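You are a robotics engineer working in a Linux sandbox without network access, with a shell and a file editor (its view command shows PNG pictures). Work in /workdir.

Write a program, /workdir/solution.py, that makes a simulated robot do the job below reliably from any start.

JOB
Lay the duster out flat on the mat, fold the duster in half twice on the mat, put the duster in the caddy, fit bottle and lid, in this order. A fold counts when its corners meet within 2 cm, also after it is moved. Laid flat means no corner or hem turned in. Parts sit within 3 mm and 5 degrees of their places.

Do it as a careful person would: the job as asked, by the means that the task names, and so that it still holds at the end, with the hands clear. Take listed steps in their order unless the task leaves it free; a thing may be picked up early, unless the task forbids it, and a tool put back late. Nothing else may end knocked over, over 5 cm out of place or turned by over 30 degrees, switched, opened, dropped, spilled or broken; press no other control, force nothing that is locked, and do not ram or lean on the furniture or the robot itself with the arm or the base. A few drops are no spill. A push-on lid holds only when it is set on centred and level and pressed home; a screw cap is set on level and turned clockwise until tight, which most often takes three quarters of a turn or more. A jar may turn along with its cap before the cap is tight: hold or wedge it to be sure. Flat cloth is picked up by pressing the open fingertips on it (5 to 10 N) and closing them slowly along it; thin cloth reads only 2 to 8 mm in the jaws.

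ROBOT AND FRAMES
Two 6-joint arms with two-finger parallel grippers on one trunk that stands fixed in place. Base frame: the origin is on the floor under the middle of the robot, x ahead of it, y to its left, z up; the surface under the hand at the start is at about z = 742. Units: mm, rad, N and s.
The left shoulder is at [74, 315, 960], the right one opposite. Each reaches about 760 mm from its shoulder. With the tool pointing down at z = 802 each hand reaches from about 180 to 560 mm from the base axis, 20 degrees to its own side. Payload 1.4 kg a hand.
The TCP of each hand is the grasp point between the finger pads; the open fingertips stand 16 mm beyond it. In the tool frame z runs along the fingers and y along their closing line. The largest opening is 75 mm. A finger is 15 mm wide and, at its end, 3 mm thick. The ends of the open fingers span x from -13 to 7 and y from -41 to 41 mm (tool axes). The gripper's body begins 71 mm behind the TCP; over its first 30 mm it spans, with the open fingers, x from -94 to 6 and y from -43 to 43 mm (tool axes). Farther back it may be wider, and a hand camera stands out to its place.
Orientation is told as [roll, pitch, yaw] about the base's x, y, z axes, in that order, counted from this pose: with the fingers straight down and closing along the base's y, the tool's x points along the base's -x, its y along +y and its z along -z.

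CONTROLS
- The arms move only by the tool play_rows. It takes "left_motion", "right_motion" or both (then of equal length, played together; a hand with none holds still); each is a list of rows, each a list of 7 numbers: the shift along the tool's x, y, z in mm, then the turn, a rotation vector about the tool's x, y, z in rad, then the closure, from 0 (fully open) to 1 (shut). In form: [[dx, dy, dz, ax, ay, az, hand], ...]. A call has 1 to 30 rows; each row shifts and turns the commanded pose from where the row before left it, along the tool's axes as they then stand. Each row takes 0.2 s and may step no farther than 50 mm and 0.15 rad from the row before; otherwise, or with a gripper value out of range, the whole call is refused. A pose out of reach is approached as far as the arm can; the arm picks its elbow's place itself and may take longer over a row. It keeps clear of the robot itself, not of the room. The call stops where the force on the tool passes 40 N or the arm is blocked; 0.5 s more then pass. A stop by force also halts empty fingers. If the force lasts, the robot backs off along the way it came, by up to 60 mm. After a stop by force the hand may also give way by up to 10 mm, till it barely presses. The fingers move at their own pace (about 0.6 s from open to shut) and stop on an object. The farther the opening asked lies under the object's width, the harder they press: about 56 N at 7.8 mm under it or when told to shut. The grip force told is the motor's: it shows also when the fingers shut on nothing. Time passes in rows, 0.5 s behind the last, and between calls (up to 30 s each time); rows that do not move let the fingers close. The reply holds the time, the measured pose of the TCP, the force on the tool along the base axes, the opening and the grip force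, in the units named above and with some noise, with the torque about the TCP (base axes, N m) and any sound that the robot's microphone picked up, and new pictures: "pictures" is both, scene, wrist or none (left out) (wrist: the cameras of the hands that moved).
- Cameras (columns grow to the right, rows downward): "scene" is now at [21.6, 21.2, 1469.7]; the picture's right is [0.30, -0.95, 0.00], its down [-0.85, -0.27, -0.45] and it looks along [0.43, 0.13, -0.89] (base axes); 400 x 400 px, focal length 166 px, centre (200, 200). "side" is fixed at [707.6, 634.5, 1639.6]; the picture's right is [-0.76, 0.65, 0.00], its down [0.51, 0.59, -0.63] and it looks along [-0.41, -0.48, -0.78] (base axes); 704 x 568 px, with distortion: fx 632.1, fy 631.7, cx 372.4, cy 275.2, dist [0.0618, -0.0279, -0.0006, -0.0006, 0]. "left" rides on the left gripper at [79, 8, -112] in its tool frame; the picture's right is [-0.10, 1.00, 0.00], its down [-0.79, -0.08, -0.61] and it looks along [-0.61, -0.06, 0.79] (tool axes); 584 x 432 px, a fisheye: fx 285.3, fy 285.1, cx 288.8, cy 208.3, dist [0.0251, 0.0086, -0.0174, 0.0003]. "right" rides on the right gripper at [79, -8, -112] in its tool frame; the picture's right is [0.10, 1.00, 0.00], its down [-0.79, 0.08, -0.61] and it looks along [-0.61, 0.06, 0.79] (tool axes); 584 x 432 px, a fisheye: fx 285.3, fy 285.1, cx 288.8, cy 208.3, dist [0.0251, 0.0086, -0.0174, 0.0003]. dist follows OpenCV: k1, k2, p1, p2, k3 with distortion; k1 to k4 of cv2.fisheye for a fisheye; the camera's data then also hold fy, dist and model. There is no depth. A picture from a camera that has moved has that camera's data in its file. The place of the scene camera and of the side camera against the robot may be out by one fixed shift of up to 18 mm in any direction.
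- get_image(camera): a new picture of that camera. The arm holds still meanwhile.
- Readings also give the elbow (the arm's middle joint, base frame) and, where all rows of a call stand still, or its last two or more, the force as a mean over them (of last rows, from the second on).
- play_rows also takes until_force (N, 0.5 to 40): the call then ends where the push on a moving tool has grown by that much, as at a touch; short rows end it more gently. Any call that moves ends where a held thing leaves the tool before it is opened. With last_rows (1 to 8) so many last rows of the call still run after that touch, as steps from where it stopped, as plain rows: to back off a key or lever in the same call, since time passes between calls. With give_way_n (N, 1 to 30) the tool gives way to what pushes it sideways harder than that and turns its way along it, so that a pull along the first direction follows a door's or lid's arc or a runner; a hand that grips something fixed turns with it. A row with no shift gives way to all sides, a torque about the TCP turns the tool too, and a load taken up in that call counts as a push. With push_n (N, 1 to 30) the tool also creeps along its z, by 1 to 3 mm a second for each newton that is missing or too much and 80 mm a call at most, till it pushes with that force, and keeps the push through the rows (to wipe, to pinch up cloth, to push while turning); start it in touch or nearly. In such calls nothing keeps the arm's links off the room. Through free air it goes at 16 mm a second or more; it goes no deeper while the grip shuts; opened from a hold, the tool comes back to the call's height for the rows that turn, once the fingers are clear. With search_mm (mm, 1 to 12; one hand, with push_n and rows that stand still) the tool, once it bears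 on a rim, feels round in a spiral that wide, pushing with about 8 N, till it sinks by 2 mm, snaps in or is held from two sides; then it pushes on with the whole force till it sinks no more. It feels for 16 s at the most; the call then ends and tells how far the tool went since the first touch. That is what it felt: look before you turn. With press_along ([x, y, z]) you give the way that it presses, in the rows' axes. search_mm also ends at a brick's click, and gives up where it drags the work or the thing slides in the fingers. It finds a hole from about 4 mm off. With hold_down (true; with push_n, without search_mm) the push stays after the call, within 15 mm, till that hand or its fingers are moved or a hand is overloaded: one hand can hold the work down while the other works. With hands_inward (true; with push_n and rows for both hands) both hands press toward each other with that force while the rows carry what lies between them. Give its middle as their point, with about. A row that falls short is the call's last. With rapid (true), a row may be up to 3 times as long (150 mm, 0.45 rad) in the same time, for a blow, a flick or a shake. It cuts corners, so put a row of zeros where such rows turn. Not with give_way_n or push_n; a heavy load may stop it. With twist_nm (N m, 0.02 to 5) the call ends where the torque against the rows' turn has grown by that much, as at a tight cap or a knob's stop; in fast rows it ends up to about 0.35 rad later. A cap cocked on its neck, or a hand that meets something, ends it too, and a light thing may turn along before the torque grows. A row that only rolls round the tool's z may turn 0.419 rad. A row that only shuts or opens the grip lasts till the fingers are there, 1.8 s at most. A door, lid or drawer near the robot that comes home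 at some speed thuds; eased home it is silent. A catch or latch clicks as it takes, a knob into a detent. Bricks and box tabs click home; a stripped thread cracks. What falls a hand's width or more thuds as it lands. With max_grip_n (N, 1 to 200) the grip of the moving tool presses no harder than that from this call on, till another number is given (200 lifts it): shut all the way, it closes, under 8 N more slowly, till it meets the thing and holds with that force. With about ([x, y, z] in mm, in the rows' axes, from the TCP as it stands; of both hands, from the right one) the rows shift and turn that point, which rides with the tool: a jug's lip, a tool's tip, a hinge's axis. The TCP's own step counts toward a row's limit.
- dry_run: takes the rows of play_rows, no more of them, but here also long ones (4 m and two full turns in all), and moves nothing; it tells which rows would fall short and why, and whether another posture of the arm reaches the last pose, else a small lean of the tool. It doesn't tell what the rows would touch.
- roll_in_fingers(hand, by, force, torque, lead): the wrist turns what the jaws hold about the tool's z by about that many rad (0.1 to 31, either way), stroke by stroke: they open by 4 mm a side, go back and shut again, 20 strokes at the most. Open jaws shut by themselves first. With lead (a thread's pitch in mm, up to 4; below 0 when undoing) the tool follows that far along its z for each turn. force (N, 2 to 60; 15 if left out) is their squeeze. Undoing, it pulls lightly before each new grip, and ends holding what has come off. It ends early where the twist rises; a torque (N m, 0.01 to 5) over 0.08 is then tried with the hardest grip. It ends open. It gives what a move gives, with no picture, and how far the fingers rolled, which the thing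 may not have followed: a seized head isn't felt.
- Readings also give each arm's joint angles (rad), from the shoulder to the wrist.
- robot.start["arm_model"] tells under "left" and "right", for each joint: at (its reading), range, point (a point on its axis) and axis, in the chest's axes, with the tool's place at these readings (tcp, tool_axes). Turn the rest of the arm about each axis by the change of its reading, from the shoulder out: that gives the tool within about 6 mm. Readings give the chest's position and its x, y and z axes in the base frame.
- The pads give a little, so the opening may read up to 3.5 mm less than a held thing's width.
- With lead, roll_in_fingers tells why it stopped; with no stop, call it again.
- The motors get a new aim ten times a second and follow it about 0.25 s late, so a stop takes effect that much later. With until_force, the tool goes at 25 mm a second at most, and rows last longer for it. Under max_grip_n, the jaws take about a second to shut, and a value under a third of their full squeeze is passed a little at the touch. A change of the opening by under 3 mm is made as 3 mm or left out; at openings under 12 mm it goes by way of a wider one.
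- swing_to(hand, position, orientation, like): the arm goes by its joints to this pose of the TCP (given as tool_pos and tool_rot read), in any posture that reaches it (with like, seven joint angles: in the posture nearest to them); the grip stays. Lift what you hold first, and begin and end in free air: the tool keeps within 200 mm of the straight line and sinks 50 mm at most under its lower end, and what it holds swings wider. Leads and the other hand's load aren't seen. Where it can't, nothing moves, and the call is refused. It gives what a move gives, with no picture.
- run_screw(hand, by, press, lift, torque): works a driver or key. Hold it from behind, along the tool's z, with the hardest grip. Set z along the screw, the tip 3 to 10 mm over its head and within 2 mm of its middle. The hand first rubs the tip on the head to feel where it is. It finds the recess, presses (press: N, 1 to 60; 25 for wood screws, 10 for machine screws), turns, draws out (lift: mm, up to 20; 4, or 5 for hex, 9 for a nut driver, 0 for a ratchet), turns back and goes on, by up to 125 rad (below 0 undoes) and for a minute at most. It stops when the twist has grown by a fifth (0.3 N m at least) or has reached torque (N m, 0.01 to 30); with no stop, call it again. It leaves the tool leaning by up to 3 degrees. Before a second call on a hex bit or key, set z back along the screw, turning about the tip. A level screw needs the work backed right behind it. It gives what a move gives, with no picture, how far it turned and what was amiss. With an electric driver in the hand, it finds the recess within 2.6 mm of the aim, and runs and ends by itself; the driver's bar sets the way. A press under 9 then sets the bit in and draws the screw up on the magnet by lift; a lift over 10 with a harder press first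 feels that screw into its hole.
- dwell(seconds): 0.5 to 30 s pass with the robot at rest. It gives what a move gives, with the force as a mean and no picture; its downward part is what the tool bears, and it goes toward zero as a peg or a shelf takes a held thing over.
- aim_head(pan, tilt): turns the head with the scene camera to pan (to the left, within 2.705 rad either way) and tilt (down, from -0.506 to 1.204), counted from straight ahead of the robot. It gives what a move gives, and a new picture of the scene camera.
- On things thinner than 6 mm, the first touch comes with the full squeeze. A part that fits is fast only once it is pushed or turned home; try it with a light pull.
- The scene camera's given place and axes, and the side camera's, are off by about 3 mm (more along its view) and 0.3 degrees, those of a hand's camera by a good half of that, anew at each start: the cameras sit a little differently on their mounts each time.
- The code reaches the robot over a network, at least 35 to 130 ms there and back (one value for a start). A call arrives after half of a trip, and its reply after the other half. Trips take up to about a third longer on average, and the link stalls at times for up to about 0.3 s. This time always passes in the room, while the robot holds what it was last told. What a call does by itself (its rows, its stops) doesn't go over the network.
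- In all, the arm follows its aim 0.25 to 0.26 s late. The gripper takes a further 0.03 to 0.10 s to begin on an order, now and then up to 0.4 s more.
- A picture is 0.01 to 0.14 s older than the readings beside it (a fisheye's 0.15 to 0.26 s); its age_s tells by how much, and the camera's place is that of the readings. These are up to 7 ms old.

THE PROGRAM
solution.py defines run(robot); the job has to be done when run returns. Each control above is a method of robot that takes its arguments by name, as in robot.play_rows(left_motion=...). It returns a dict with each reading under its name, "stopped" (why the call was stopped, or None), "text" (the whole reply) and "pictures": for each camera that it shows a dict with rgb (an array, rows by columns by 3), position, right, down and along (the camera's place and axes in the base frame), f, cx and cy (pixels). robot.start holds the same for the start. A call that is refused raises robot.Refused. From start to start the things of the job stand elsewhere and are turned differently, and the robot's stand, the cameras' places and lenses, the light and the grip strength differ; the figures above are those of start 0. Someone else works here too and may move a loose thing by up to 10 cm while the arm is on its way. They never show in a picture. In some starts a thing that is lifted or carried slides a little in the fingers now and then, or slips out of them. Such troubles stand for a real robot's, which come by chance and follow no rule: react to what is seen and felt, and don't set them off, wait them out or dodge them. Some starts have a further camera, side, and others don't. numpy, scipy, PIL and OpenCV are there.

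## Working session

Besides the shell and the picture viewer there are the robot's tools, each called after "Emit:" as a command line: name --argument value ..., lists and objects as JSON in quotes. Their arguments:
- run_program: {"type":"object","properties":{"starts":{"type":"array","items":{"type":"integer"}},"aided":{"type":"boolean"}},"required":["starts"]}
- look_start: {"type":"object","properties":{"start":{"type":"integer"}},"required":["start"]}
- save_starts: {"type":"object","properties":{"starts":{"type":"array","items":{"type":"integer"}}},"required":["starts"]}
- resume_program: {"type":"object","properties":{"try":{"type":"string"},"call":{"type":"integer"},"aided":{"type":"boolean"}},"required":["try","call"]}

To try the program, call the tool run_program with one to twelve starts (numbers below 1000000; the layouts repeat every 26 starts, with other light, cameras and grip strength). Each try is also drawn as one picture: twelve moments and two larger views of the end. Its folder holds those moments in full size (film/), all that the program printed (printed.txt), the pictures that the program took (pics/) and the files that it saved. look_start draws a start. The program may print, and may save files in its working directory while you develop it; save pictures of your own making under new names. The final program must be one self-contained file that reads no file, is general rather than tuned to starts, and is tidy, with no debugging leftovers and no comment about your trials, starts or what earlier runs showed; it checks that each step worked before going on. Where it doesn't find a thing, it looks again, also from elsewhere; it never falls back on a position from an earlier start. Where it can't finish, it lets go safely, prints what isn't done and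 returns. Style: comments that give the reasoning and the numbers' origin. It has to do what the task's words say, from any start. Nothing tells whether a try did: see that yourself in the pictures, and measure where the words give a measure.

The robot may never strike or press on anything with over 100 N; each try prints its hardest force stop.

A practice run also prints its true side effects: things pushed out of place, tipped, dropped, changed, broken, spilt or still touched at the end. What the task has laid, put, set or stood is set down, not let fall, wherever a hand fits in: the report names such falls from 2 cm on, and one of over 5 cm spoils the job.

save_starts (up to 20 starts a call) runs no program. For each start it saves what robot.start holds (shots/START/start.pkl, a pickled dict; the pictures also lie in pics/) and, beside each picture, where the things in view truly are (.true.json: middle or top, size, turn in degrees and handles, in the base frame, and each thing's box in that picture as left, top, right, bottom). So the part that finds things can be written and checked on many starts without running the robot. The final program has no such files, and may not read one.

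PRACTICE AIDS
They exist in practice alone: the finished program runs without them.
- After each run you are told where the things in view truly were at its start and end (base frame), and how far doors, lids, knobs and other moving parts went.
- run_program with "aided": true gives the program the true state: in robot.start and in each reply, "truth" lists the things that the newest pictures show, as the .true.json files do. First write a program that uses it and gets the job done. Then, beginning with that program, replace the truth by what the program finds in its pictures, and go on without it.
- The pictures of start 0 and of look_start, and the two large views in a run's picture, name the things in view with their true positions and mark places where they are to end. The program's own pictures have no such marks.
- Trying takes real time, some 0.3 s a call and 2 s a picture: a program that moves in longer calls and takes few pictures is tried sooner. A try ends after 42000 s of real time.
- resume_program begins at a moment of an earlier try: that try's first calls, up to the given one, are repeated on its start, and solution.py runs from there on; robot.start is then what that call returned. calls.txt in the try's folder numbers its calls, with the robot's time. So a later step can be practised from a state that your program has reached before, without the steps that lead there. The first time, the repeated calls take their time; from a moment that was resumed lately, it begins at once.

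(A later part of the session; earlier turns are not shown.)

```bash
cd /workdir && cat src/p03_arm.py
```

```text
# ----------------------------------------------------------------------------
# The arms: self-calibration on the mat, and moves that allow for friction
# ----------------------------------------------------------------------------

class Calibration:
    """Kalman filter for how an arm truly stands, given its readings.

    The readings are off by up to 6 degrees. Every hand picture that shows the
    mat's edges tells the camera's true pose, and so trains this model. All
    places in the program are thereby counted from the mat.

    Unknowns, as (mean, spread), from fits of this model to the arms:"""

    PRIOR = np.array(
        [(0, .015), (0, .02), (0, .02), (0, .05), (0, .05), (0, .06)]              # joint offsets, rad
        + [(.42, .15), (.08, .05), (.05, .05), (.07, .1), (.15, .1), (.12, .1)]    # twist per rad of lag
        + [(0, 1e-6), (.0008, .0005), (0, .0015), (.007, .004), (.008, .01), (.004, .01)]  # sag per N m
        + [(0, 1.5), (0, 1.5), (0, 4), (0, .003), (0, .003), (0, .003)]            # tool shift and turn
        + [(6, 14), (0, 14), (0, 5), (0, .008), (-.015, .008)])                    # base shift and lean
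    UNMODELLED = np.diag(np.square([0.8, 0.8, 0.6, 0.002, 0.002, 0.002]))          # what such fits leave

    def __init__(self, hand):
        self.hand = hand
        self.mean = self.PRIOR[:, 0].copy()
        self.cov = np.diag(self.PRIOR[:, 1] ** 2)

    def pose(self, q, lag):
        """The true TCP and tool axes, and how they change with the unknowns."""
        p, rot, points, axes = forward(self.hand, q)
        # Rough masses (kg) of the links and the hand; only the trend with posture matters.
        masses = [(1, points[1:3].mean(0), 1.2), (2, points[2:4].mean(0), 1.0),
                  (4, points[4], 0.85), (5, p - rot @ (30, 0, 95), 0.8)]
        load = 9.81e-3 * sum(m * (np.arange(6) <= link) * cross2(c - points, axes) for link, c, m in masses)
        m = self.mean
        p, rot, points, axes = forward(self.hand, q + m[:6] + m[6:12] * lag + m[12:18] * load)
        joints = np.vstack([np.cross(axes, p - points).T, axes.T])
        arm, lean = p + rot @ m[18:21] - points[0], turn([m[27], m[28], 0])
        base = np.vstack([np.c_[np.eye(3), np.cross(np.eye(3)[:2], arm).T], np.c_[np.zeros((3, 3)), np.eye(3)[:, :2]]])
        slope = np.hstack([joints, joints * lag, joints * load, np.kron(np.eye(2), rot), base])
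        return points[0] + m[24:27] + lean @ arm, lean @ rot @ turn(m[21:24]), slope

    def joints_for(self, p, rot):
        """The readings at which the tool truly has this pose."""
        aim_p, aim_rot = p, rot
        for _ in range(3):
            q = np.clip(inverse(self.hand, aim_p, aim_rot)[0], JOINT_MIN, JOINT_MAX)
            true_p, true_rot, _ = self.pose(q, np.zeros(6))
            read_p, read_rot = forward(self.hand, q)[:2]
            aim_p, aim_rot = p + read_p - true_p, rot @ true_rot.T @ read_rot
        return np.clip(inverse(self.hand, aim_p, aim_rot)[0], JOINT_MIN, JOINT_MAX)

    def correct(self, view, read, q, lag, mat):
        """Gives the view its true place, and the tool's as view.tool; learns from the mat's edges, if given."""
        p, rot, slope = self.pose(q, lag)
        offset, mount = read[1].T @ (view.p - read[0]), read[1].T @ view.rot
        rays = []
        if mat is not None:
            rays = view.rays(mat_border(view))
            rays = rays[np.abs(mat.outside(border_misfit(mat, MAT_Z, rays, p + rot @ offset, rot @ mount)[1])) < 90]
        spread = slope @ self.cov @ slope.T + self.UNMODELLED
        whiten = np.linalg.cholesky(np.linalg.inv(spread)).T
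        x, view.support = np.zeros(6), 0

        def misfit(x):
            tool = turn(x[3:]) @ rot
            return view.focal[0] * border_misfit(mat, MAT_Z, rays, p + x[:3] + tool @ offset, tool @ mount)[0]

        def slope_at(x):
            steps = np.diag([0.1] * 3 + [0.0003] * 3)
            return np.array([(misfit(x + s) - misfit(x - s)) / (2 * s.sum()) for s in steps]).T

        if len(rays) >= 30:
            # Neighbouring border points err together, so each counts as if good to 1 px only.
            first = np.clip(view.focal[0] * np.sqrt(np.trace(spread[3:, 3:])) + 2, 3, 25)
            for width in np.repeat(np.geomspace(first, 0.7, 5), 3):
                r, grad = misfit(x), slope_at(x)
                # What hides the mat gives false edges inside it, never outside.
                weight = 1 / (1 + (r / width / np.where(r > 0, 1 + width / 8, 1)) ** 2) ** 2 / max(width / 2, 1) ** 2
                info = grad.T @ (weight[:, None] * grad)
                pull = grad.T @ (weight * (grad @ x - r))
                x = np.linalg.solve(info + whiten.T @ whiten, pull)
            r = misfit(x)
            support = int(np.sum(np.abs(r) < 0.8))
            if support >= max(25, 0.4 * len(r)) and np.mean(r > 2.5) < 0.08 and norm(whiten @ x) < 7:
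                view.support = support
                gain = self.cov @ slope.T @ whiten.T @ whiten
                self.mean += gain @ x
                self.cov -= gain @ (spread - np.linalg.inv(info + whiten.T @ whiten)) @ gain.T
            else:
                x = np.zeros(6)
        view.tool = p + x[:3], turn(x[3:]) @ rot
        view.p, view.rot = view.tool[0] + view.tool[1] @ offset, view.tool[1] @ mount
        view.surprise = x


class Arm:
    # Friction leaves each joint about this far short of its command (readings against commands).
    FRICTION = np.array([0.005, 0.018, 0.016, 0.011, 0.010, 0.009])
    STIFFNESS = np.array([80.0, 80.0, 80.0, 10.0, 10.0, 10.0])   # N m / rad; agrees with the force readings

    def __init__(self, hand, reply):
        self.hand = hand
        self.calibration = Calibration(hand)
        self.closure = 0.0
        self.grip = None    # how it pinches the duster, while it does
        self.in_step = True     # whether the commanded pose is known exactly
        self.take(reply)
        self.anchor()

    def take(self, reply):
        rot = Rotation.from_euler("xyz", reply[self.hand + "_tool_rot"]).as_matrix() @ FINGERS_DOWN
        self.read = np.array(reply[self.hand + "_tool_pos"], float), rot
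        self.q = inverse(self.hand, *self.read)[0]
        self.width, self.joints = reply[self.hand + "_width"], list(reply[self.hand + "_joint angles"])
        self.squeeze = reply[self.hand + "_finger_force"]
        self.force = np.array(reply.get(self.hand + "_mean force", reply[self.hand + "_force"]), float)

    def anchor(self):
        """Takes the present readings for the commanded pose."""
        self.sent, self.aim, self.lead = self.read, self.q.copy(), np.zeros(6)
        self.goal = self.pose()
        self.stance = stance_of(*self.goal)

    def lag(self):
        return np.clip(self.q - inverse(self.hand, *self.sent)[0], -0.04, 0.04)

    def pose(self):
        return self.calibration.pose(self.q, self.lag())[:2]

    def tips(self):
        p, rot = self.pose()
        return p + rot @ (-3, 0, TIP)

    def command(self, q):
        """Joint command that brings the arm to q: it leads by the friction, the way each joint goes."""
        step = q - self.aim
        moving = np.abs(step) > 0.0015
        self.lead = np.where(moving, np.sign(step) * self.FRICTION, self.lead)
        self.aim = np.where(moving, q, self.aim)
        return np.clip(q + self.lead, JOINT_MIN - 0.03, JOINT_MAX + 0.03)

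    def pushing(self, pose, force, point=(-3, 0, TIP)):
        """Joint command for a pose in which a point of the tool bears on something: it bends the soft joints just so far."""
        self.goal, q = pose, self.calibration.joints_for(*pose)
        p, rot, points, axes = forward(self.hand, q)
        return self.command(q + np.cross(axes, p + rot @ point - points) @ force / 1000 / self.STIFFNESS)

    def row_to(self, q, closure):
        p, rot = forward(self.hand, q)[:2]
        row = [*(self.sent[1].T @ (p - self.sent[0])), *turn_vector(self.sent[1].T @ rot), closure]
        self.sent = p, rot
        return [float(v) for v in row]


def rest_stance(hand):
    """Up and out to the side, out of the other hand's way and of the head's view."""
    return Stance((280, 400 * SIDE[hand], 965), 0, 0.15)


def raised(hand, p, rot):
    """This pose moved up over everything on the table, and inward where the reach asks for it."""
    inward = -at(along(bearing(hand, p)), 0)
    for back in range(0, 120, 15):
        higher = at(p, max(p[2], 915)) + back * inward
        if reaches(hand, higher, rot, spare=5, margin=0):
            return higher, rot
    return p, rot


def rows_needed(hand, q0, q1):
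    """A row may go 50 mm and 0.15 rad at most; the fastest eighth of the move sets the pace.

    Shoulder and elbow lift the arm's weight, and fall behind if asked for more than 0.1 rad a row."""
    poses = [forward(hand, q)[:2] for q in np.linspace(q0, q1, 9)]
    pace = max(max(norm(p1 - p0) / 46, norm(turn_vector(rot0.T @ rot1)) / 0.138)
               for (p0, rot0), (p1, rot1) in zip(poses, poses[1:]))
    return max(1, int(np.ceil(8 * pace)), int(np.ceil((np.abs(q1 - q0) / (.14, .1, .1, .16, .16, .16)).max())))


def straight(starts, legs):
    """The hands' stances at each row on straight lines; each leg is ({hand: stance}, mm to a row)."""
    for goals, step in legs:
        # The yaw is counted from the arm's bearing, so it never passes the last joint's end stops.
        ends = {hand: [np.r_[s.tips, wrap(s.yaw - bearing(hand, s.tips)), s.pitch, s.roll] for s in (starts[hand], goal)]
                for hand, goal in goals.items()}
        count = int(np.ceil(max(max(norm((b - a)[:3]) / step, norm((b - a)[3:]) / 0.12, 1) for a, b in ends.values())))
        for share in np.arange(1, count + 1) / count:
            between = {hand: a + share * (b - a) for hand, (a, b) in ends.items()}
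            yield {hand: Stance(x[:3], x[3] + bearing(hand, x), *x[4:]) for hand, x in between.items()}
        starts = goals


class Rig:
    """Both arms and the cameras. Poses given to it are true ones: (TCP, tool axes)."""

    def __init__(self, robot):
        self.robot = robot
        self.arms = {hand: Arm(hand, robot.start) for hand in SIDE}
        self.mat = self.caddy = None
        self.floor = None   # the part of the mat that is clear of other things
        self.room = {}      # boxes to keep out of, by name, as (footprint, top)

    def take(self, reply):
        for arm in self.arms.values():
            arm.take(reply)
        return reply

    def angles(self, hand):
        return inverse(hand, *self.arms[hand].goal)[0]

    def room_gap(self, hand, q):
        """How clear one arm is of the table, the boxes and the robot's body."""
        shape = balls(hand, q)
        gaps = [body_gap(hand, q), (shape[1:, 2] - shape[1:, 3]).min() - MAT_Z]
        for square, top in self.room.values():
            gaps.append((np.hypot(square.distance(shape), np.maximum(shape[:, 2] - top, 0)) - shape[:, 3]).min())
        return min(gaps)

    def arms_gap(self, angles):
        """How clear the arms are of each other with these hands at these joint angles, and the other as it stands.

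        The robot refuses a row by its own readings, so those must be clear too; 12 mm are for the commands' lead."""
        angles = {hand: angles[hand] if hand in angles else self.angles(hand) for hand in SIDE}
        least = gap(*(balls(hand, q) for hand, q in angles.items()))
        if least < 60:
            errors = {hand: arm.calibration.mean for hand, arm in self.arms.items()}
            least = min(least + 6, gap(*(balls(hand, q - errors[hand][:6]) - np.r_[errors[hand][24:27], 0]
                                         for hand, q in angles.items())))
        return least - 12

    def clearance(self, angles):
        return min(self.arms_gap(angles), *(self.room_gap(hand, q) for hand, q in angles.items()))

    def stance_gap(self, *steps):
        """The least clearance in mm over these {hand: stance}."""
        return min(self.clearance(angles_of(poses_of(stances))) for stances in steps)

    def kept_apart(self, stances):
        """Where the arms would meet, both hands lean away from each other until they don't."""
        best = -np.inf, stances
        if len(stances) == 2:
            inward = unit(unit((stances["right"].tips - stances["left"].tips)[:2]) + (0, -1))
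            for lean in np.arange(0, 0.9, 0.04):
                leant = {hand: stance.swung(SIDE[hand] * lean * inward) for hand, stance in stances.items()}
                best = max(best, (self.arms_gap(angles_of(poses_of(leant))), leant), key=lambda b: b[0])
                if best[0] >= 0:
                    break
        return best[1]

    def play(self, commands, still=0, **options):
        """Plays joint commands, given for each hand as a list of (angles, closure)."""
        steps = {hand: [] for hand in commands}
        last = {hand: inverse(hand, *self.arms[hand].sent)[0] for hand in commands}
        for step in zip(*commands.values()):
            parts = 1 if options.get("rapid") else max(rows_needed(hand, last[hand], q) for hand, (q, _) in zip(commands, step))
            for hand, (q, closure) in zip(commands, step):
                steps[hand] += [(between, closure) for between in np.linspace(last[hand], q, parts + 1)[1:]]
                last[hand], self.arms[hand].closure = q, closure
        for hand in commands:
            steps[hand] += [(last[hand], self.arms[hand].closure)] * still
        count = max(map(len, steps.values()))
        for first in range(0, count, 30):
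            rows = {hand + "_motion": [self.arms[hand].row_to(*step) for step in steps[hand][first:first + 30]]
                    for hand in commands}
            reply = self.take(self.robot.play_rows(**rows, **options))
            # A row that falls short ends the call as well, but is told under a name of its own.
            stopped = reply["stopped"] or next((name for name in reply if "out of reach" in name), None)
            if not stopped:
                continue
            say('SHORT', [reply[n] for n in reply if 'out of reach' in n], 'gap', self.arms_gap({h: a.q + a.calibration.mean[:6] for h, a in self.arms.items()}), [np.round(a.q, 3).tolist() for a in self.arms.values()]) #DEV
            for arm in self.arms.values():     # after a stop the robot commands the pose that it measures
                arm.sent, arm.in_step = arm.read if arm.hand in commands else arm.sent, False
            if "left the tool" not in stopped or any(self.arms[hand].grip is None for hand in commands):
                for hand in commands:
                    self.arms[hand].anchor()
                raise Knocked(stopped)
            # Cloth that shifts between closing jaws stops a call too, so go on; the caller checks its grip.
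            row = re.search(r"row (\d+)", stopped)
            done = min(first + (int(row.group(1)) if row else 30), count - 1)
            return self.play({hand: steps[hand][done:] for hand in commands}, **options)

    def fall_into_step(self, hand):
        """Rows only shift the commanded pose. After a call was cut short, this tells the robot the pose itself."""
        arm = self.arms[hand]
        angles = Rotation.from_matrix(arm.sent[1] @ FINGERS_DOWN).as_euler("xyz")
        try:
            before = arm.read[0] #DEV
            self.take(self.robot.swing_to(hand=hand, position=arm.sent[0].tolist(), orientation=angles.tolist(), like=arm.joints))
            say('INSTEP', hand, arm.read[0] - before) #DEV
            arm.in_step = True
        except self.robot.Refused as refusal:
            print("swing_to:", refusal)

    def follow(self, path, still=0, **options):
        """Goes by the joints through a list of {hand: pose}, a row or more to each."""
        commands = {}
        for hand, goal in path[-1].items():
            arm = self.arms[hand]
            commands[hand] = [(arm.command(arm.calibration.joints_for(*poses[hand])), arm.closure) for poses in path]
            arm.goal = goal
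        self.play(commands, still, **options)

    def parted(self, poses):
        """Poses a little way off, to which these hands get with the arms drawing apart from the start."""
        start = angles_of(poses)

        def moved(hand, outward, up):
            q = inverse(hand, poses[hand][0] + up * UP, poses[hand][1])[0]
            return q - (outward, 0, 0, 0, 0, 0)

        def merit(end):
            steps = [{hand: start[hand] + share * (q - start[hand]) for hand, q in end.items()} for share in (0.1, 0.4, 1)]
            room = min(0, *(self.room_gap(hand, q) for step in steps for hand, q in step.items()))
            return np.dot([self.arms_gap(step) for step in steps], (6, 1, 0.3)) + 8 * room

        ways = [[moved(hand, outward, up) for outward in (0, 0.2) for up in (0, 40) if up or not outward or p[2] > 790]
                for hand, (p, _) in poses.items()]
        best = max((dict(zip(poses, ends)) for ends in product(*ways)), key=merit)
        return {hand: forward(hand, q)[:2] for hand, q in best.items()}

    def swing(self, goals, still=0):
        """By the joints to these poses or stances, round about if the straight way is not clear."""
        poses = {hand: goal.pose(hand) if isinstance(goal, Stance) else goal for hand, goal in goals.items()}
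        now, first = {hand: self.arms[hand].goal for hand in goals}, []

        def aside(where):
            return {hand: stance_of(*pose).moved((0, 55 * SIDE[hand], 45)).pose(hand) for hand, pose in where.items()}

        def least_gap(route):
            stops = [np.array([*angles_of(stop).values()]) for stop in [now] + route + [poses]]
            return min(self.clearance(dict(zip(poses, q))) for a, b in zip(stops, stops[1:]) for q in np.linspace(a, b, 12))

        if self.arms_gap({}) < -5:  # from so near, the robot lets the arms only part
            now = self.parted(now)
            first = [now]
        rest = {hand: rest_stance(hand).pose(hand) for hand in goals}
        risen, above = ({hand: raised(hand, *where[hand]) for hand in goals} for where in (now, poses))
        routes = [[], [above], [risen], [risen, above], [aside(poses)], [aside(now)], [aside(now), aside(poses)],
                  [risen, aside(above), aside(poses)], [aside(now), aside(risen), aside(above), aside(poses)]]
        routes += [[risen, {**risen, hand: above[hand]}, above] for hand in goals]
        routes += [[aside(risen), rest, {**rest, hand: aside(above)[hand]}, aside(above)] for hand in goals]
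        enough = min(5, *(self.clearance(angles_of(end)) - 3 for end in (now, poses)))
        route = next((route for route in routes if least_gap(route) >= enough), None)
        if route is None:
            route = max(routes, key=least_gap)
            say('tight swing', least_gap(route), enough) #DEV
            if least_gap(route) < min(enough - 5, -18):   # more than the balls and boxes have to spare
                raise Failed("no clear way for the arm")
        for hand, goal in goals.items():
            self.arms[hand].stance = goal if isinstance(goal, Stance) else stance_of(*goal)
        self.follow(first + route + [poses], still)
        for hand in goals:
            if not self.arms[hand].in_step:
                self.fall_into_step(hand)
                self.follow([{hand: poses[hand]}], still)

    def line(self, *legs, still=0, **options):
        """Straight from stance to stance; each leg is ({hand: stance}, mm to a row)."""
        steps = [self.kept_apart(stances) for stances in straight({hand: arm.stance for hand, arm in self.arms.items()}, legs)]
        for hand, stance in steps[-1].items():
            self.arms[hand].stance = stance
        self.follow([poses_of(stances) for stances in steps], still, **options)

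    def shifted(self, hands, shift):
        return {hand: self.arms[hand].stance.moved(shift) for hand in hands}

    def press(self, hands, force, still=1):
        """Leans the fingertips on what is under them."""
        self.play({hand: [(self.arms[hand].pushing(self.arms[hand].goal, -share * force * UP), self.arms[hand].closure)
                          for share in (0.5, 1)] for hand in hands}, still)

    def rub(self, shifts, widths, force, rows, still=1):
        """Slides the hands by these shifts with a downward force, while the jaws go to these openings."""
        commands = {}
        for hand, shift in shifts.items():
            arm = self.arms[hand]
            closures = np.linspace(arm.closure, 1 - widths[hand] / OPENING, rows + 1)[1:]
            # Small steps under 12 mm would go by way of a wider opening, so that part is one step.
            closures[:-1] = np.minimum(closures[:-1], 0.8)
            start, step, commands[hand] = arm.stance, arm.grip.step * (closures[-1] > 0.9), []
            for row, closure in enumerate(closures, 1):
                arm.stance = start.moved(shift * row / rows)
                if step:
                    arm.stance.roll = np.arcsin(step / max(OPENING * (1 - closure), 10 + 1.5 * abs(step)))
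                # A row that only works the jaws may last 1.8 s; with a hair of roll it lasts 0.2 s.
                hair = (0, 0, 0, 0, 0, 0.002 * ((rows - row) % 2))
                commands[hand].append((arm.pushing(arm.stance.pose(hand), -force * UP) + hair, float(closure)))
        self.play(commands, still)

    def slide(self, legs, force):
        """Drags the fingertips over the mat with a downward force; each leg is a shift for each hand.

        The soft wrists would trail by 2 cm, so the commands also allow for friction of 0.6 times that force."""
        commands = {hand: [] for hand in legs[0]}
        for shifts in legs:
            rows = int(np.ceil(max(map(norm, shifts.values())) / 7))
            for hand, shift in shifts.items():
                arm = self.arms[hand]
                for _ in range(rows):
                    arm.stance = arm.stance.moved(at(shift / rows, 0))
                    commands[hand].append((arm.pushing(arm.stance.pose(hand), force * at(0.6 * unit(shift), -1)), arm.closure))
        self.play(commands, still=1)

    def settle(self, hands, within=2.0, tries=3):
        """Takes out what friction has left between each hand and its goal."""
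        for _ in range(tries):
            commands = {}
            for hand in hands:
                arm = self.arms[hand]
                p, rot = arm.pose()
                if norm(p - arm.goal[0]) + 100 * norm(turn_vector(rot @ arm.goal[1].T)) <= within + 0.5:
                    continue
                error = arm.calibration.joints_for(*arm.goal) - arm.calibration.joints_for(p, rot)
                lead, way = inverse(hand, *arm.sent)[0] - arm.q, np.sign(error)
                # A joint that is pushed the right way already needs the rest of the way on top;
                # one that must turn back needs its friction the other way as well.
                moving = np.abs(error) > np.array([1, 1, 1, 2, 2, 4]) * 0.001
                arm.lead = np.where(moving, way * np.maximum(way * lead, 0.85 * Arm.FRICTION), lead)
                arm.aim = arm.q + error * moving
                commands[hand] = [(arm.aim + arm.lead, arm.closure)]
            if not commands:
                return
            self.play(commands, still=1)

    def grip(self, widths, still=0, **options):
        """Moves the jaws to these openings; the row lasts until they are there."""
        self.play({hand: [(inverse(hand, *self.arms[hand].sent)[0], 1 - width / OPENING)]
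                   for hand, width in widths.items()}, still, **options)

    def look(self, hand, learn=True):
        """A picture from a hand at rest, with its true place. learn=False leaves the calibration alone."""
        arm = self.arms[hand]
        for _ in range(4):
            view = View(self.robot.get_image(camera=hand)["pictures"][hand])
            # A picture is older than its given place, so it is of use only if the arm had come to rest.
            if norm(view.p - arm.read[0] - arm.read[1] @ hand_camera(hand)[0]) < 2.5:
                break
            say('stale', norm(view.p - arm.read[0] - arm.read[1] @ hand_camera(hand)[0])) #DEV
            self.take(self.robot.dwell(seconds=0.5))
        arm.calibration.correct(view, arm.read, arm.q, arm.lag(), self.mat if learn else None)
        rows, cols = view.rgb.shape[:2]
        covered = behind_gripper(np.stack(np.meshgrid(np.arange(cols), np.arange(rows)), -1), arm.width).astype(np.uint8)
        for *centre, radius in balls(OTHER[hand], self.angles(OTHER[hand])):
            size = view.focal[0] * (radius + 15) / max(norm(centre - view.p), 100)
            cv2.circle(covered, tuple(int(x) for x in view.project(centre)[0]), int(size), 1, -1)
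        view.covered = covered > 0
        return view
```

```bash
cd /workdir && cat src/p01_geometry.py | sed -n 1,263p; cat build.sh fk.py mres.py
```

```text
import re
from itertools import product

import cv2
import numpy as np
from scipy import ndimage
from scipy.optimize import least_squares
from scipy.spatial.transform import Rotation

# ----------------------------------------------------------------------------
# Geometry and kinematics (mm, rad)
# ----------------------------------------------------------------------------

MAT_Z = 742.0       # top of the mat, from the task
TABLE_Z = 740.0     # the mat is 2 mm thick
MAT_HALF = 210.0    # the mat is 420 mm square
TIP = 16.0          # the fingertips stand this far beyond the TCP
OPENING = 75.0
UP = np.array([0.0, 0.0, 1.0])
FINGERS_DOWN = np.diag([-1.0, 1.0, -1.0])   # tool axes at roll = pitch = yaw = 0
SIDE = {"left": 1, "right": -1}
OTHER = {"left": "right", "right": "left"}

# Joint ranges of robot.start["arm_model"] (its third joint is locked and left
# out), less a margin for the friction lead that is added to every command.
JOINT_MIN = np.array([-2.50, -1.45, 0.60, -1.49, 0.10, -2.00])   # the elbow is straight at 0.24
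JOINT_MAX = np.array([2.50, 2.00, 2.95, 1.49, 3.04, 2.00])


class Failed(Exception):
    """A step cannot be finished; the text says why."""


class Knocked(Failed):
    """The robot stopped a move because the arm met something or lost its load."""


def turn(vector):
    return cv2.Rodrigues(np.array(vector, float))[0]


def turn_vector(matrix):
    return Rotation.from_matrix(matrix).as_rotvec()


def norm(v):
    return float(np.linalg.norm(v))


def unit(v):
    return np.asarray(v, float) / max(norm(v), 1e-9)


def heading(v):
    return float(np.arctan2(v[1], v[0]))


def along(angle):
    return np.array([np.cos(angle), np.sin(angle)])


def left_of(v):
    return np.array([-v[1], v[0]])


def wrap(angle, period=2 * np.pi):
    return (angle + period / 2) % period - period / 2


def at(xy, z):
    return np.array([xy[0], xy[1], z], float)


def ramp(value, bad, good):
    """0 at `bad` and beyond, 1 at `good` and beyond."""
    return np.clip((value - bad) / (good - bad), 0, 1)


def cross2(a, b):
    return a[..., 0] * b[..., 1] - a[..., 1] * b[..., 0]


def arm_base(hand):
    """Where the first joint's upright axis passes the shoulder's height."""
    return np.array([60.0, 300.0 * SIDE[hand], 960.0])


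def forward(hand, q):
    """TCP, tool axes, and a point and the axis of each joint.

    The link lengths are the distances between the axes in arm_model."""
    s = SIDE[hand]
    links = [((0, 0, 0), (0, 0, -s), q[0]),
             ((20, 0, 0), (0, 1, 0), q[1]),
             ((0, 0, 264), (0, 1, 0), q[2] - np.pi / 2),
             ((245, 0, 60), (0, 1, 0), q[3]),
             ((74, 0, 0), (0, 0, s), q[4] - np.pi / 2),
             ((0, 0, 0), (-s, 0, 0), q[5])]
    p, rot, points, axes = arm_base(hand), np.eye(3), [], []
    for offset, axis, angle in links:
        p = p + rot @ offset
        points.append(p)
        axes.append(rot @ axis)
        rot = rot @ turn(np.multiply(axis, angle))
    tool = rot @ np.array([[0, 0, 1], [0, 1, 0], [-1, 0, 0]])
    return p + rot @ (166.3, 0, -44), tool, np.array(points), np.array(axes)


def inverse(hand, p, rot):
    """Joint angles (elbow up) and the reach in mm that is left to spare."""
    s = SIDE[hand]
    wrist = p - 44 * rot[:, 0] - 166.3 * rot[:, 2] - arm_base(hand)
    azimuth = heading(wrist)
    out = at(along(azimuth), 0)
    across = np.array([-out[1], out[0], 0.0])
    z = rot[:, 2]
    pitch = np.arctan2(-z[2], z @ out)
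    r = np.hypot(*wrist[:2]) - 20 - 74 * np.cos(pitch)
    h = wrist[2] + 74 * np.sin(pitch)
    upper, fore, span = 264.0, np.hypot(245, 60), np.hypot(r, h)
    bend = np.arccos(np.clip((span**2 - upper**2 - fore**2) / (2 * upper * fore), -1, 1))
    shoulder = np.arctan2(r, h) - np.arctan2(fore * np.sin(bend), upper + fore * np.cos(bend))
    elbow = bend + np.arctan2(60, 245)
    x0 = -np.sin(pitch) * out - np.cos(pitch) * UP
    y0 = np.array([z[1] * x0[2] - z[2] * x0[1], z[2] * x0[0] - z[0] * x0[2], z[0] * x0[1] - z[1] * x0[0]])
    roll = np.arctan2(rot[:, 0] @ y0, rot[:, 0] @ x0)
    q = [-s * azimuth, shoulder, elbow, pitch - shoulder - elbow + np.pi / 2,
         np.pi / 2 + s * np.arcsin(np.clip(z @ across, -1, 1)), -s * roll]
    return np.array(q), upper + fore - span


def reaches(hand, p, rot, spare=14.0, margin=0.07):
    """The margins cover the few mm and degrees by which the true arm differs."""
    q, left = inverse(hand, p, rot)
    return left >= spare and np.all(q >= JOINT_MIN + margin) and np.all(q <= JOINT_MAX - margin)


# Balls that cover a hand, as x, y, z in the tool's axes and radius: from the task's
# figures for the fingers, body and camera, and the pictures for the rest.
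HAND_BALLS = np.array([(-8, 0, -22, 24), (-24, 0, -55, 38), (-44, 0, -88, 52), (-44, 52, -80, 26),
                       (-44, -52, -80, 26), (-44, 0, -135, 40), (35, 0, -118, 22), (84, 0, -116, 24)], float)
FINGER_BALLS = np.array([(-3, 30, 0, 22), (-3, -30, 0, 22), (-25, 44, -45, 26), (-25, -44, -45, 26)], float)   # open


def balls(hand, q):
    """Balls that cover the hand, wrist and arm at these joint angles: x, y, z, radius."""
    p, rot, points, axes = forward(hand, q)
    shoulder, elbow, wrist, last = points[1:5]
    arm = [last, last + 62 * SIDE[hand] * axes[4]] + [*np.linspace(wrist, elbow, 5), (shoulder + elbow) / 2, shoulder]
    radii = [44, 44, 52, 62, 64, 64, 62, 44, 44]    # the forearm is cranked, so it needs larger ones
    return np.vstack([np.c_[p + HAND_BALLS[:, :3] @ rot.T, HAND_BALLS[:, 3]], np.c_[arm, radii]])


def gap(a, b):
    """The least distance between two sets of balls."""
    return float((np.linalg.norm(a[:, None, :3] - b[:, :3], axis=2) - a[:, None, 3] - b[:, 3]).min())


def body_gap(hand, q):
    """How clear an arm keeps of its own shoulder and of the beam that carries it.

    The robot cuts a move short of these; the sizes are fitted to where dry_run says so."""
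    p, rot = forward(hand, q)[:2]
    shape = np.vstack([np.c_[p + FINGER_BALLS[:, :3] @ rot.T, FINGER_BALLS[:, 3]], balls(hand, q)])
    beam = np.hypot(np.maximum(shape[:, 0] - 175, 0), np.maximum(shape[:, 2] - 870, 0)) - shape[:, 3]
    return min(beam[:-1].min(), gap(shape[:12], shape[-2:]) - 22)


def bearing(hand, p):
    return heading(np.asarray(p)[:2] - arm_base(hand)[:2])


def facing(yaw, pitch=0.0, roll=0.0):
    """Fingers down, closing across the heading `yaw`, then swung forward by `pitch` and to the left by `roll`.

    The hand's camera is at the back and looks along that heading."""
    return turn(yaw * UP) @ turn([0, -pitch, 0]) @ turn([roll, 0, 0]) @ FINGERS_DOWN


class Stance:
    """Where the middle of the fingertips is (x = -3, z = 16 in the tool) and how the hand faces."""

    def __init__(self, tips, yaw, pitch=0.0, roll=0.0):
        self.tips, self.yaw, self.pitch, self.roll = np.array(tips, float), float(yaw), float(pitch), float(roll)

    def moved(self, shift):
        return Stance(self.tips + shift, self.yaw, self.pitch, self.roll)

    def raised_to(self, z):
        return self.moved((z - self.tips[2]) * UP)

    def swung(self, way):
        """The fingers swung further toward this level direction, by its length in rad."""
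        ahead = along(self.yaw)
        return Stance(self.tips, self.yaw, self.pitch + way @ ahead, self.roll + way @ left_of(ahead))

    def pointing(self):
        return facing(self.yaw, self.pitch, self.roll)[:, 2]

    def leant(self, hand, lean):
        rot = turn(at(lean * along(bearing(hand, self.tips) - np.pi / 2), 0)) @ facing(self.yaw, self.pitch, self.roll)
        return self.tips - rot @ (-3, 0, TIP), rot

    def lean(self, hand):
        """How far the hand must swing away from its shoulder to get there; None if it cannot."""
        for high in np.arange(0, 1.75, 0.1):
            if reaches(hand, *self.leant(hand, high)):
                low = max(high - 0.1, 0)
                for _ in range(5 if high else 0):
                    middle = (low + high) / 2
                    low, high = (low, middle) if reaches(hand, *self.leant(hand, middle)) else (middle, high)
                return high
        return None

    def eased(self, hand):
        """With the yaw turned back where the last joint would pass its end stop."""
        stance = self.moved(0)
        for _ in range(4):
            last = inverse(hand, *stance.leant(hand, 0))[0][5]
            if abs(last) <= 1.905:
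                break
            stance.yaw -= SIDE[hand] * (last - np.clip(last, -1.9, 1.9))
        return stance

    def pose(self, hand):
        """The tool's pose; for a place that is too far, or too near the robot, at the nearest one that will do."""
        stance = self
        for _ in range(20):
            stance = stance.eased(hand)
            lean = stance.lean(hand)
            if lean is None:
                shift = 15 * unit(at(arm_base(hand) + (250, 0, 0) - stance.tips, 0))
            else:
                pose = stance.leant(hand, lean)
                lacking = -body_gap(hand, inverse(hand, *pose)[0]) if stance.tips[0] < 380 else 0
                if lacking <= 0:
                    return pose
                shift = (lacking + 1, 0, 0)
            stance = stance.moved(shift)
        raise Failed("the %s hand cannot get there" % hand)


def backed(pose, distance):
    return pose[0] - distance * pose[1][:, 2], pose[1]


def stance_of(p, rot):
    yaw, back, roll = Rotation.from_matrix(rot @ FINGERS_DOWN).as_euler("ZYX")
    return Stance(p + rot @ (-3, 0, TIP), yaw, -back, roll)


def poses_of(stances):
    return {hand: stance.pose(hand) for hand, stance in stances.items()}


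def angles_of(poses):
    return {hand: inverse(hand, *pose)[0] for hand, pose in poses.items()}


def wrist_yaw(hand, tips, yaw, most=1.8):
    """The yaw nearest to `yaw` that the last joint allows at this place."""
    home = bearing(hand, tips)
    return home + float(np.clip(wrap(yaw - home), -most, most))
#!/bin/bash
cd /workdir
cat src/p[0-9]*.py | grep -v '#DEV$' > lib.py
if [ "$1" = dev ]; then cat src/p[0-9]*.py src/dev.py $2 > solution.py; else cp lib.py solution.py; fi
python3 -c "import ast;ast.parse(open('solution.py').read());ast.parse(open('lib.py').read())"
import numpy as np
G={'__name__':'sol'}; exec(compile(open('/workdir/solution.py').read(),'solution.py','exec'),G); globals().update({k:v for k,v in G.items() if k!='__name__'})
G['say']=lambda *a:None
class A: pass
def fake(mat,left=210):
    rig=object.__new__(Rig); rig.mat=Square(mat,0,210); rig.room={'caddy':(Square(np.array(mat)+(-40,-345),0,100),795.)}
    rig.room.update(leaflet_boxes(rig.mat,210)); rig.arms={}
    rig.floor=Square(rig.mat.place((0,(left-210)/2)),0,(210,(left+210)/2))
    for h in SIDE:
        a=A(); a.goal=rest_stance(h).pose(h); a.calibration=Calibration(h); a.calibration.mean[24:26]=0; rig.arms[h]=a
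    return rig
"""mock resume: python3 mres.py START statefile x y yaw"""
import sys,os,numpy as np,mock
from mock import *
n=int(sys.argv[1]); d='/tmp/mock_res'; os.system(f'rm -rf {d}; mkdir {d}'); m=Mock(n); os.chdir(d)
G={'__name__':'sol'}; exec(compile(open('/workdir/solution.py').read(),'/workdir/solution.py','exec'),G)
rig=G['load_state'](sys.argv[2],None); m.mat=Square(rig.mat.centre,rig.mat.yaw,210)
for h,a in rig.arms.items(): m.pose[h]=a.sent
m.k=4; b=Square([float(x) for x in sys.argv[3:5]],float(sys.argv[5]),(72,147)); m.poly=b.corners(); m.own=np.c_[m.poly[[0,3,3,0]],[744]*4]; m.start.update(m.reply(pictures=m.start['pictures']))
L=G['load_state']
def load(p,r):
    rig=L(p,r)
    for a in rig.arms.values(): a.calibration=G['Calibration'](a.hand); a.calibration.mean[:]=0; a.calibration.cov*=1e-6
    return rig
G['load_state']=load; G['find_caddy']=lambda *a:G['Square'](m.T['caddyT']['top'],0,96.3)
G['run'](m); os.system("grep -v 'view\|tips' dev.txt | cut -c1-220")
```

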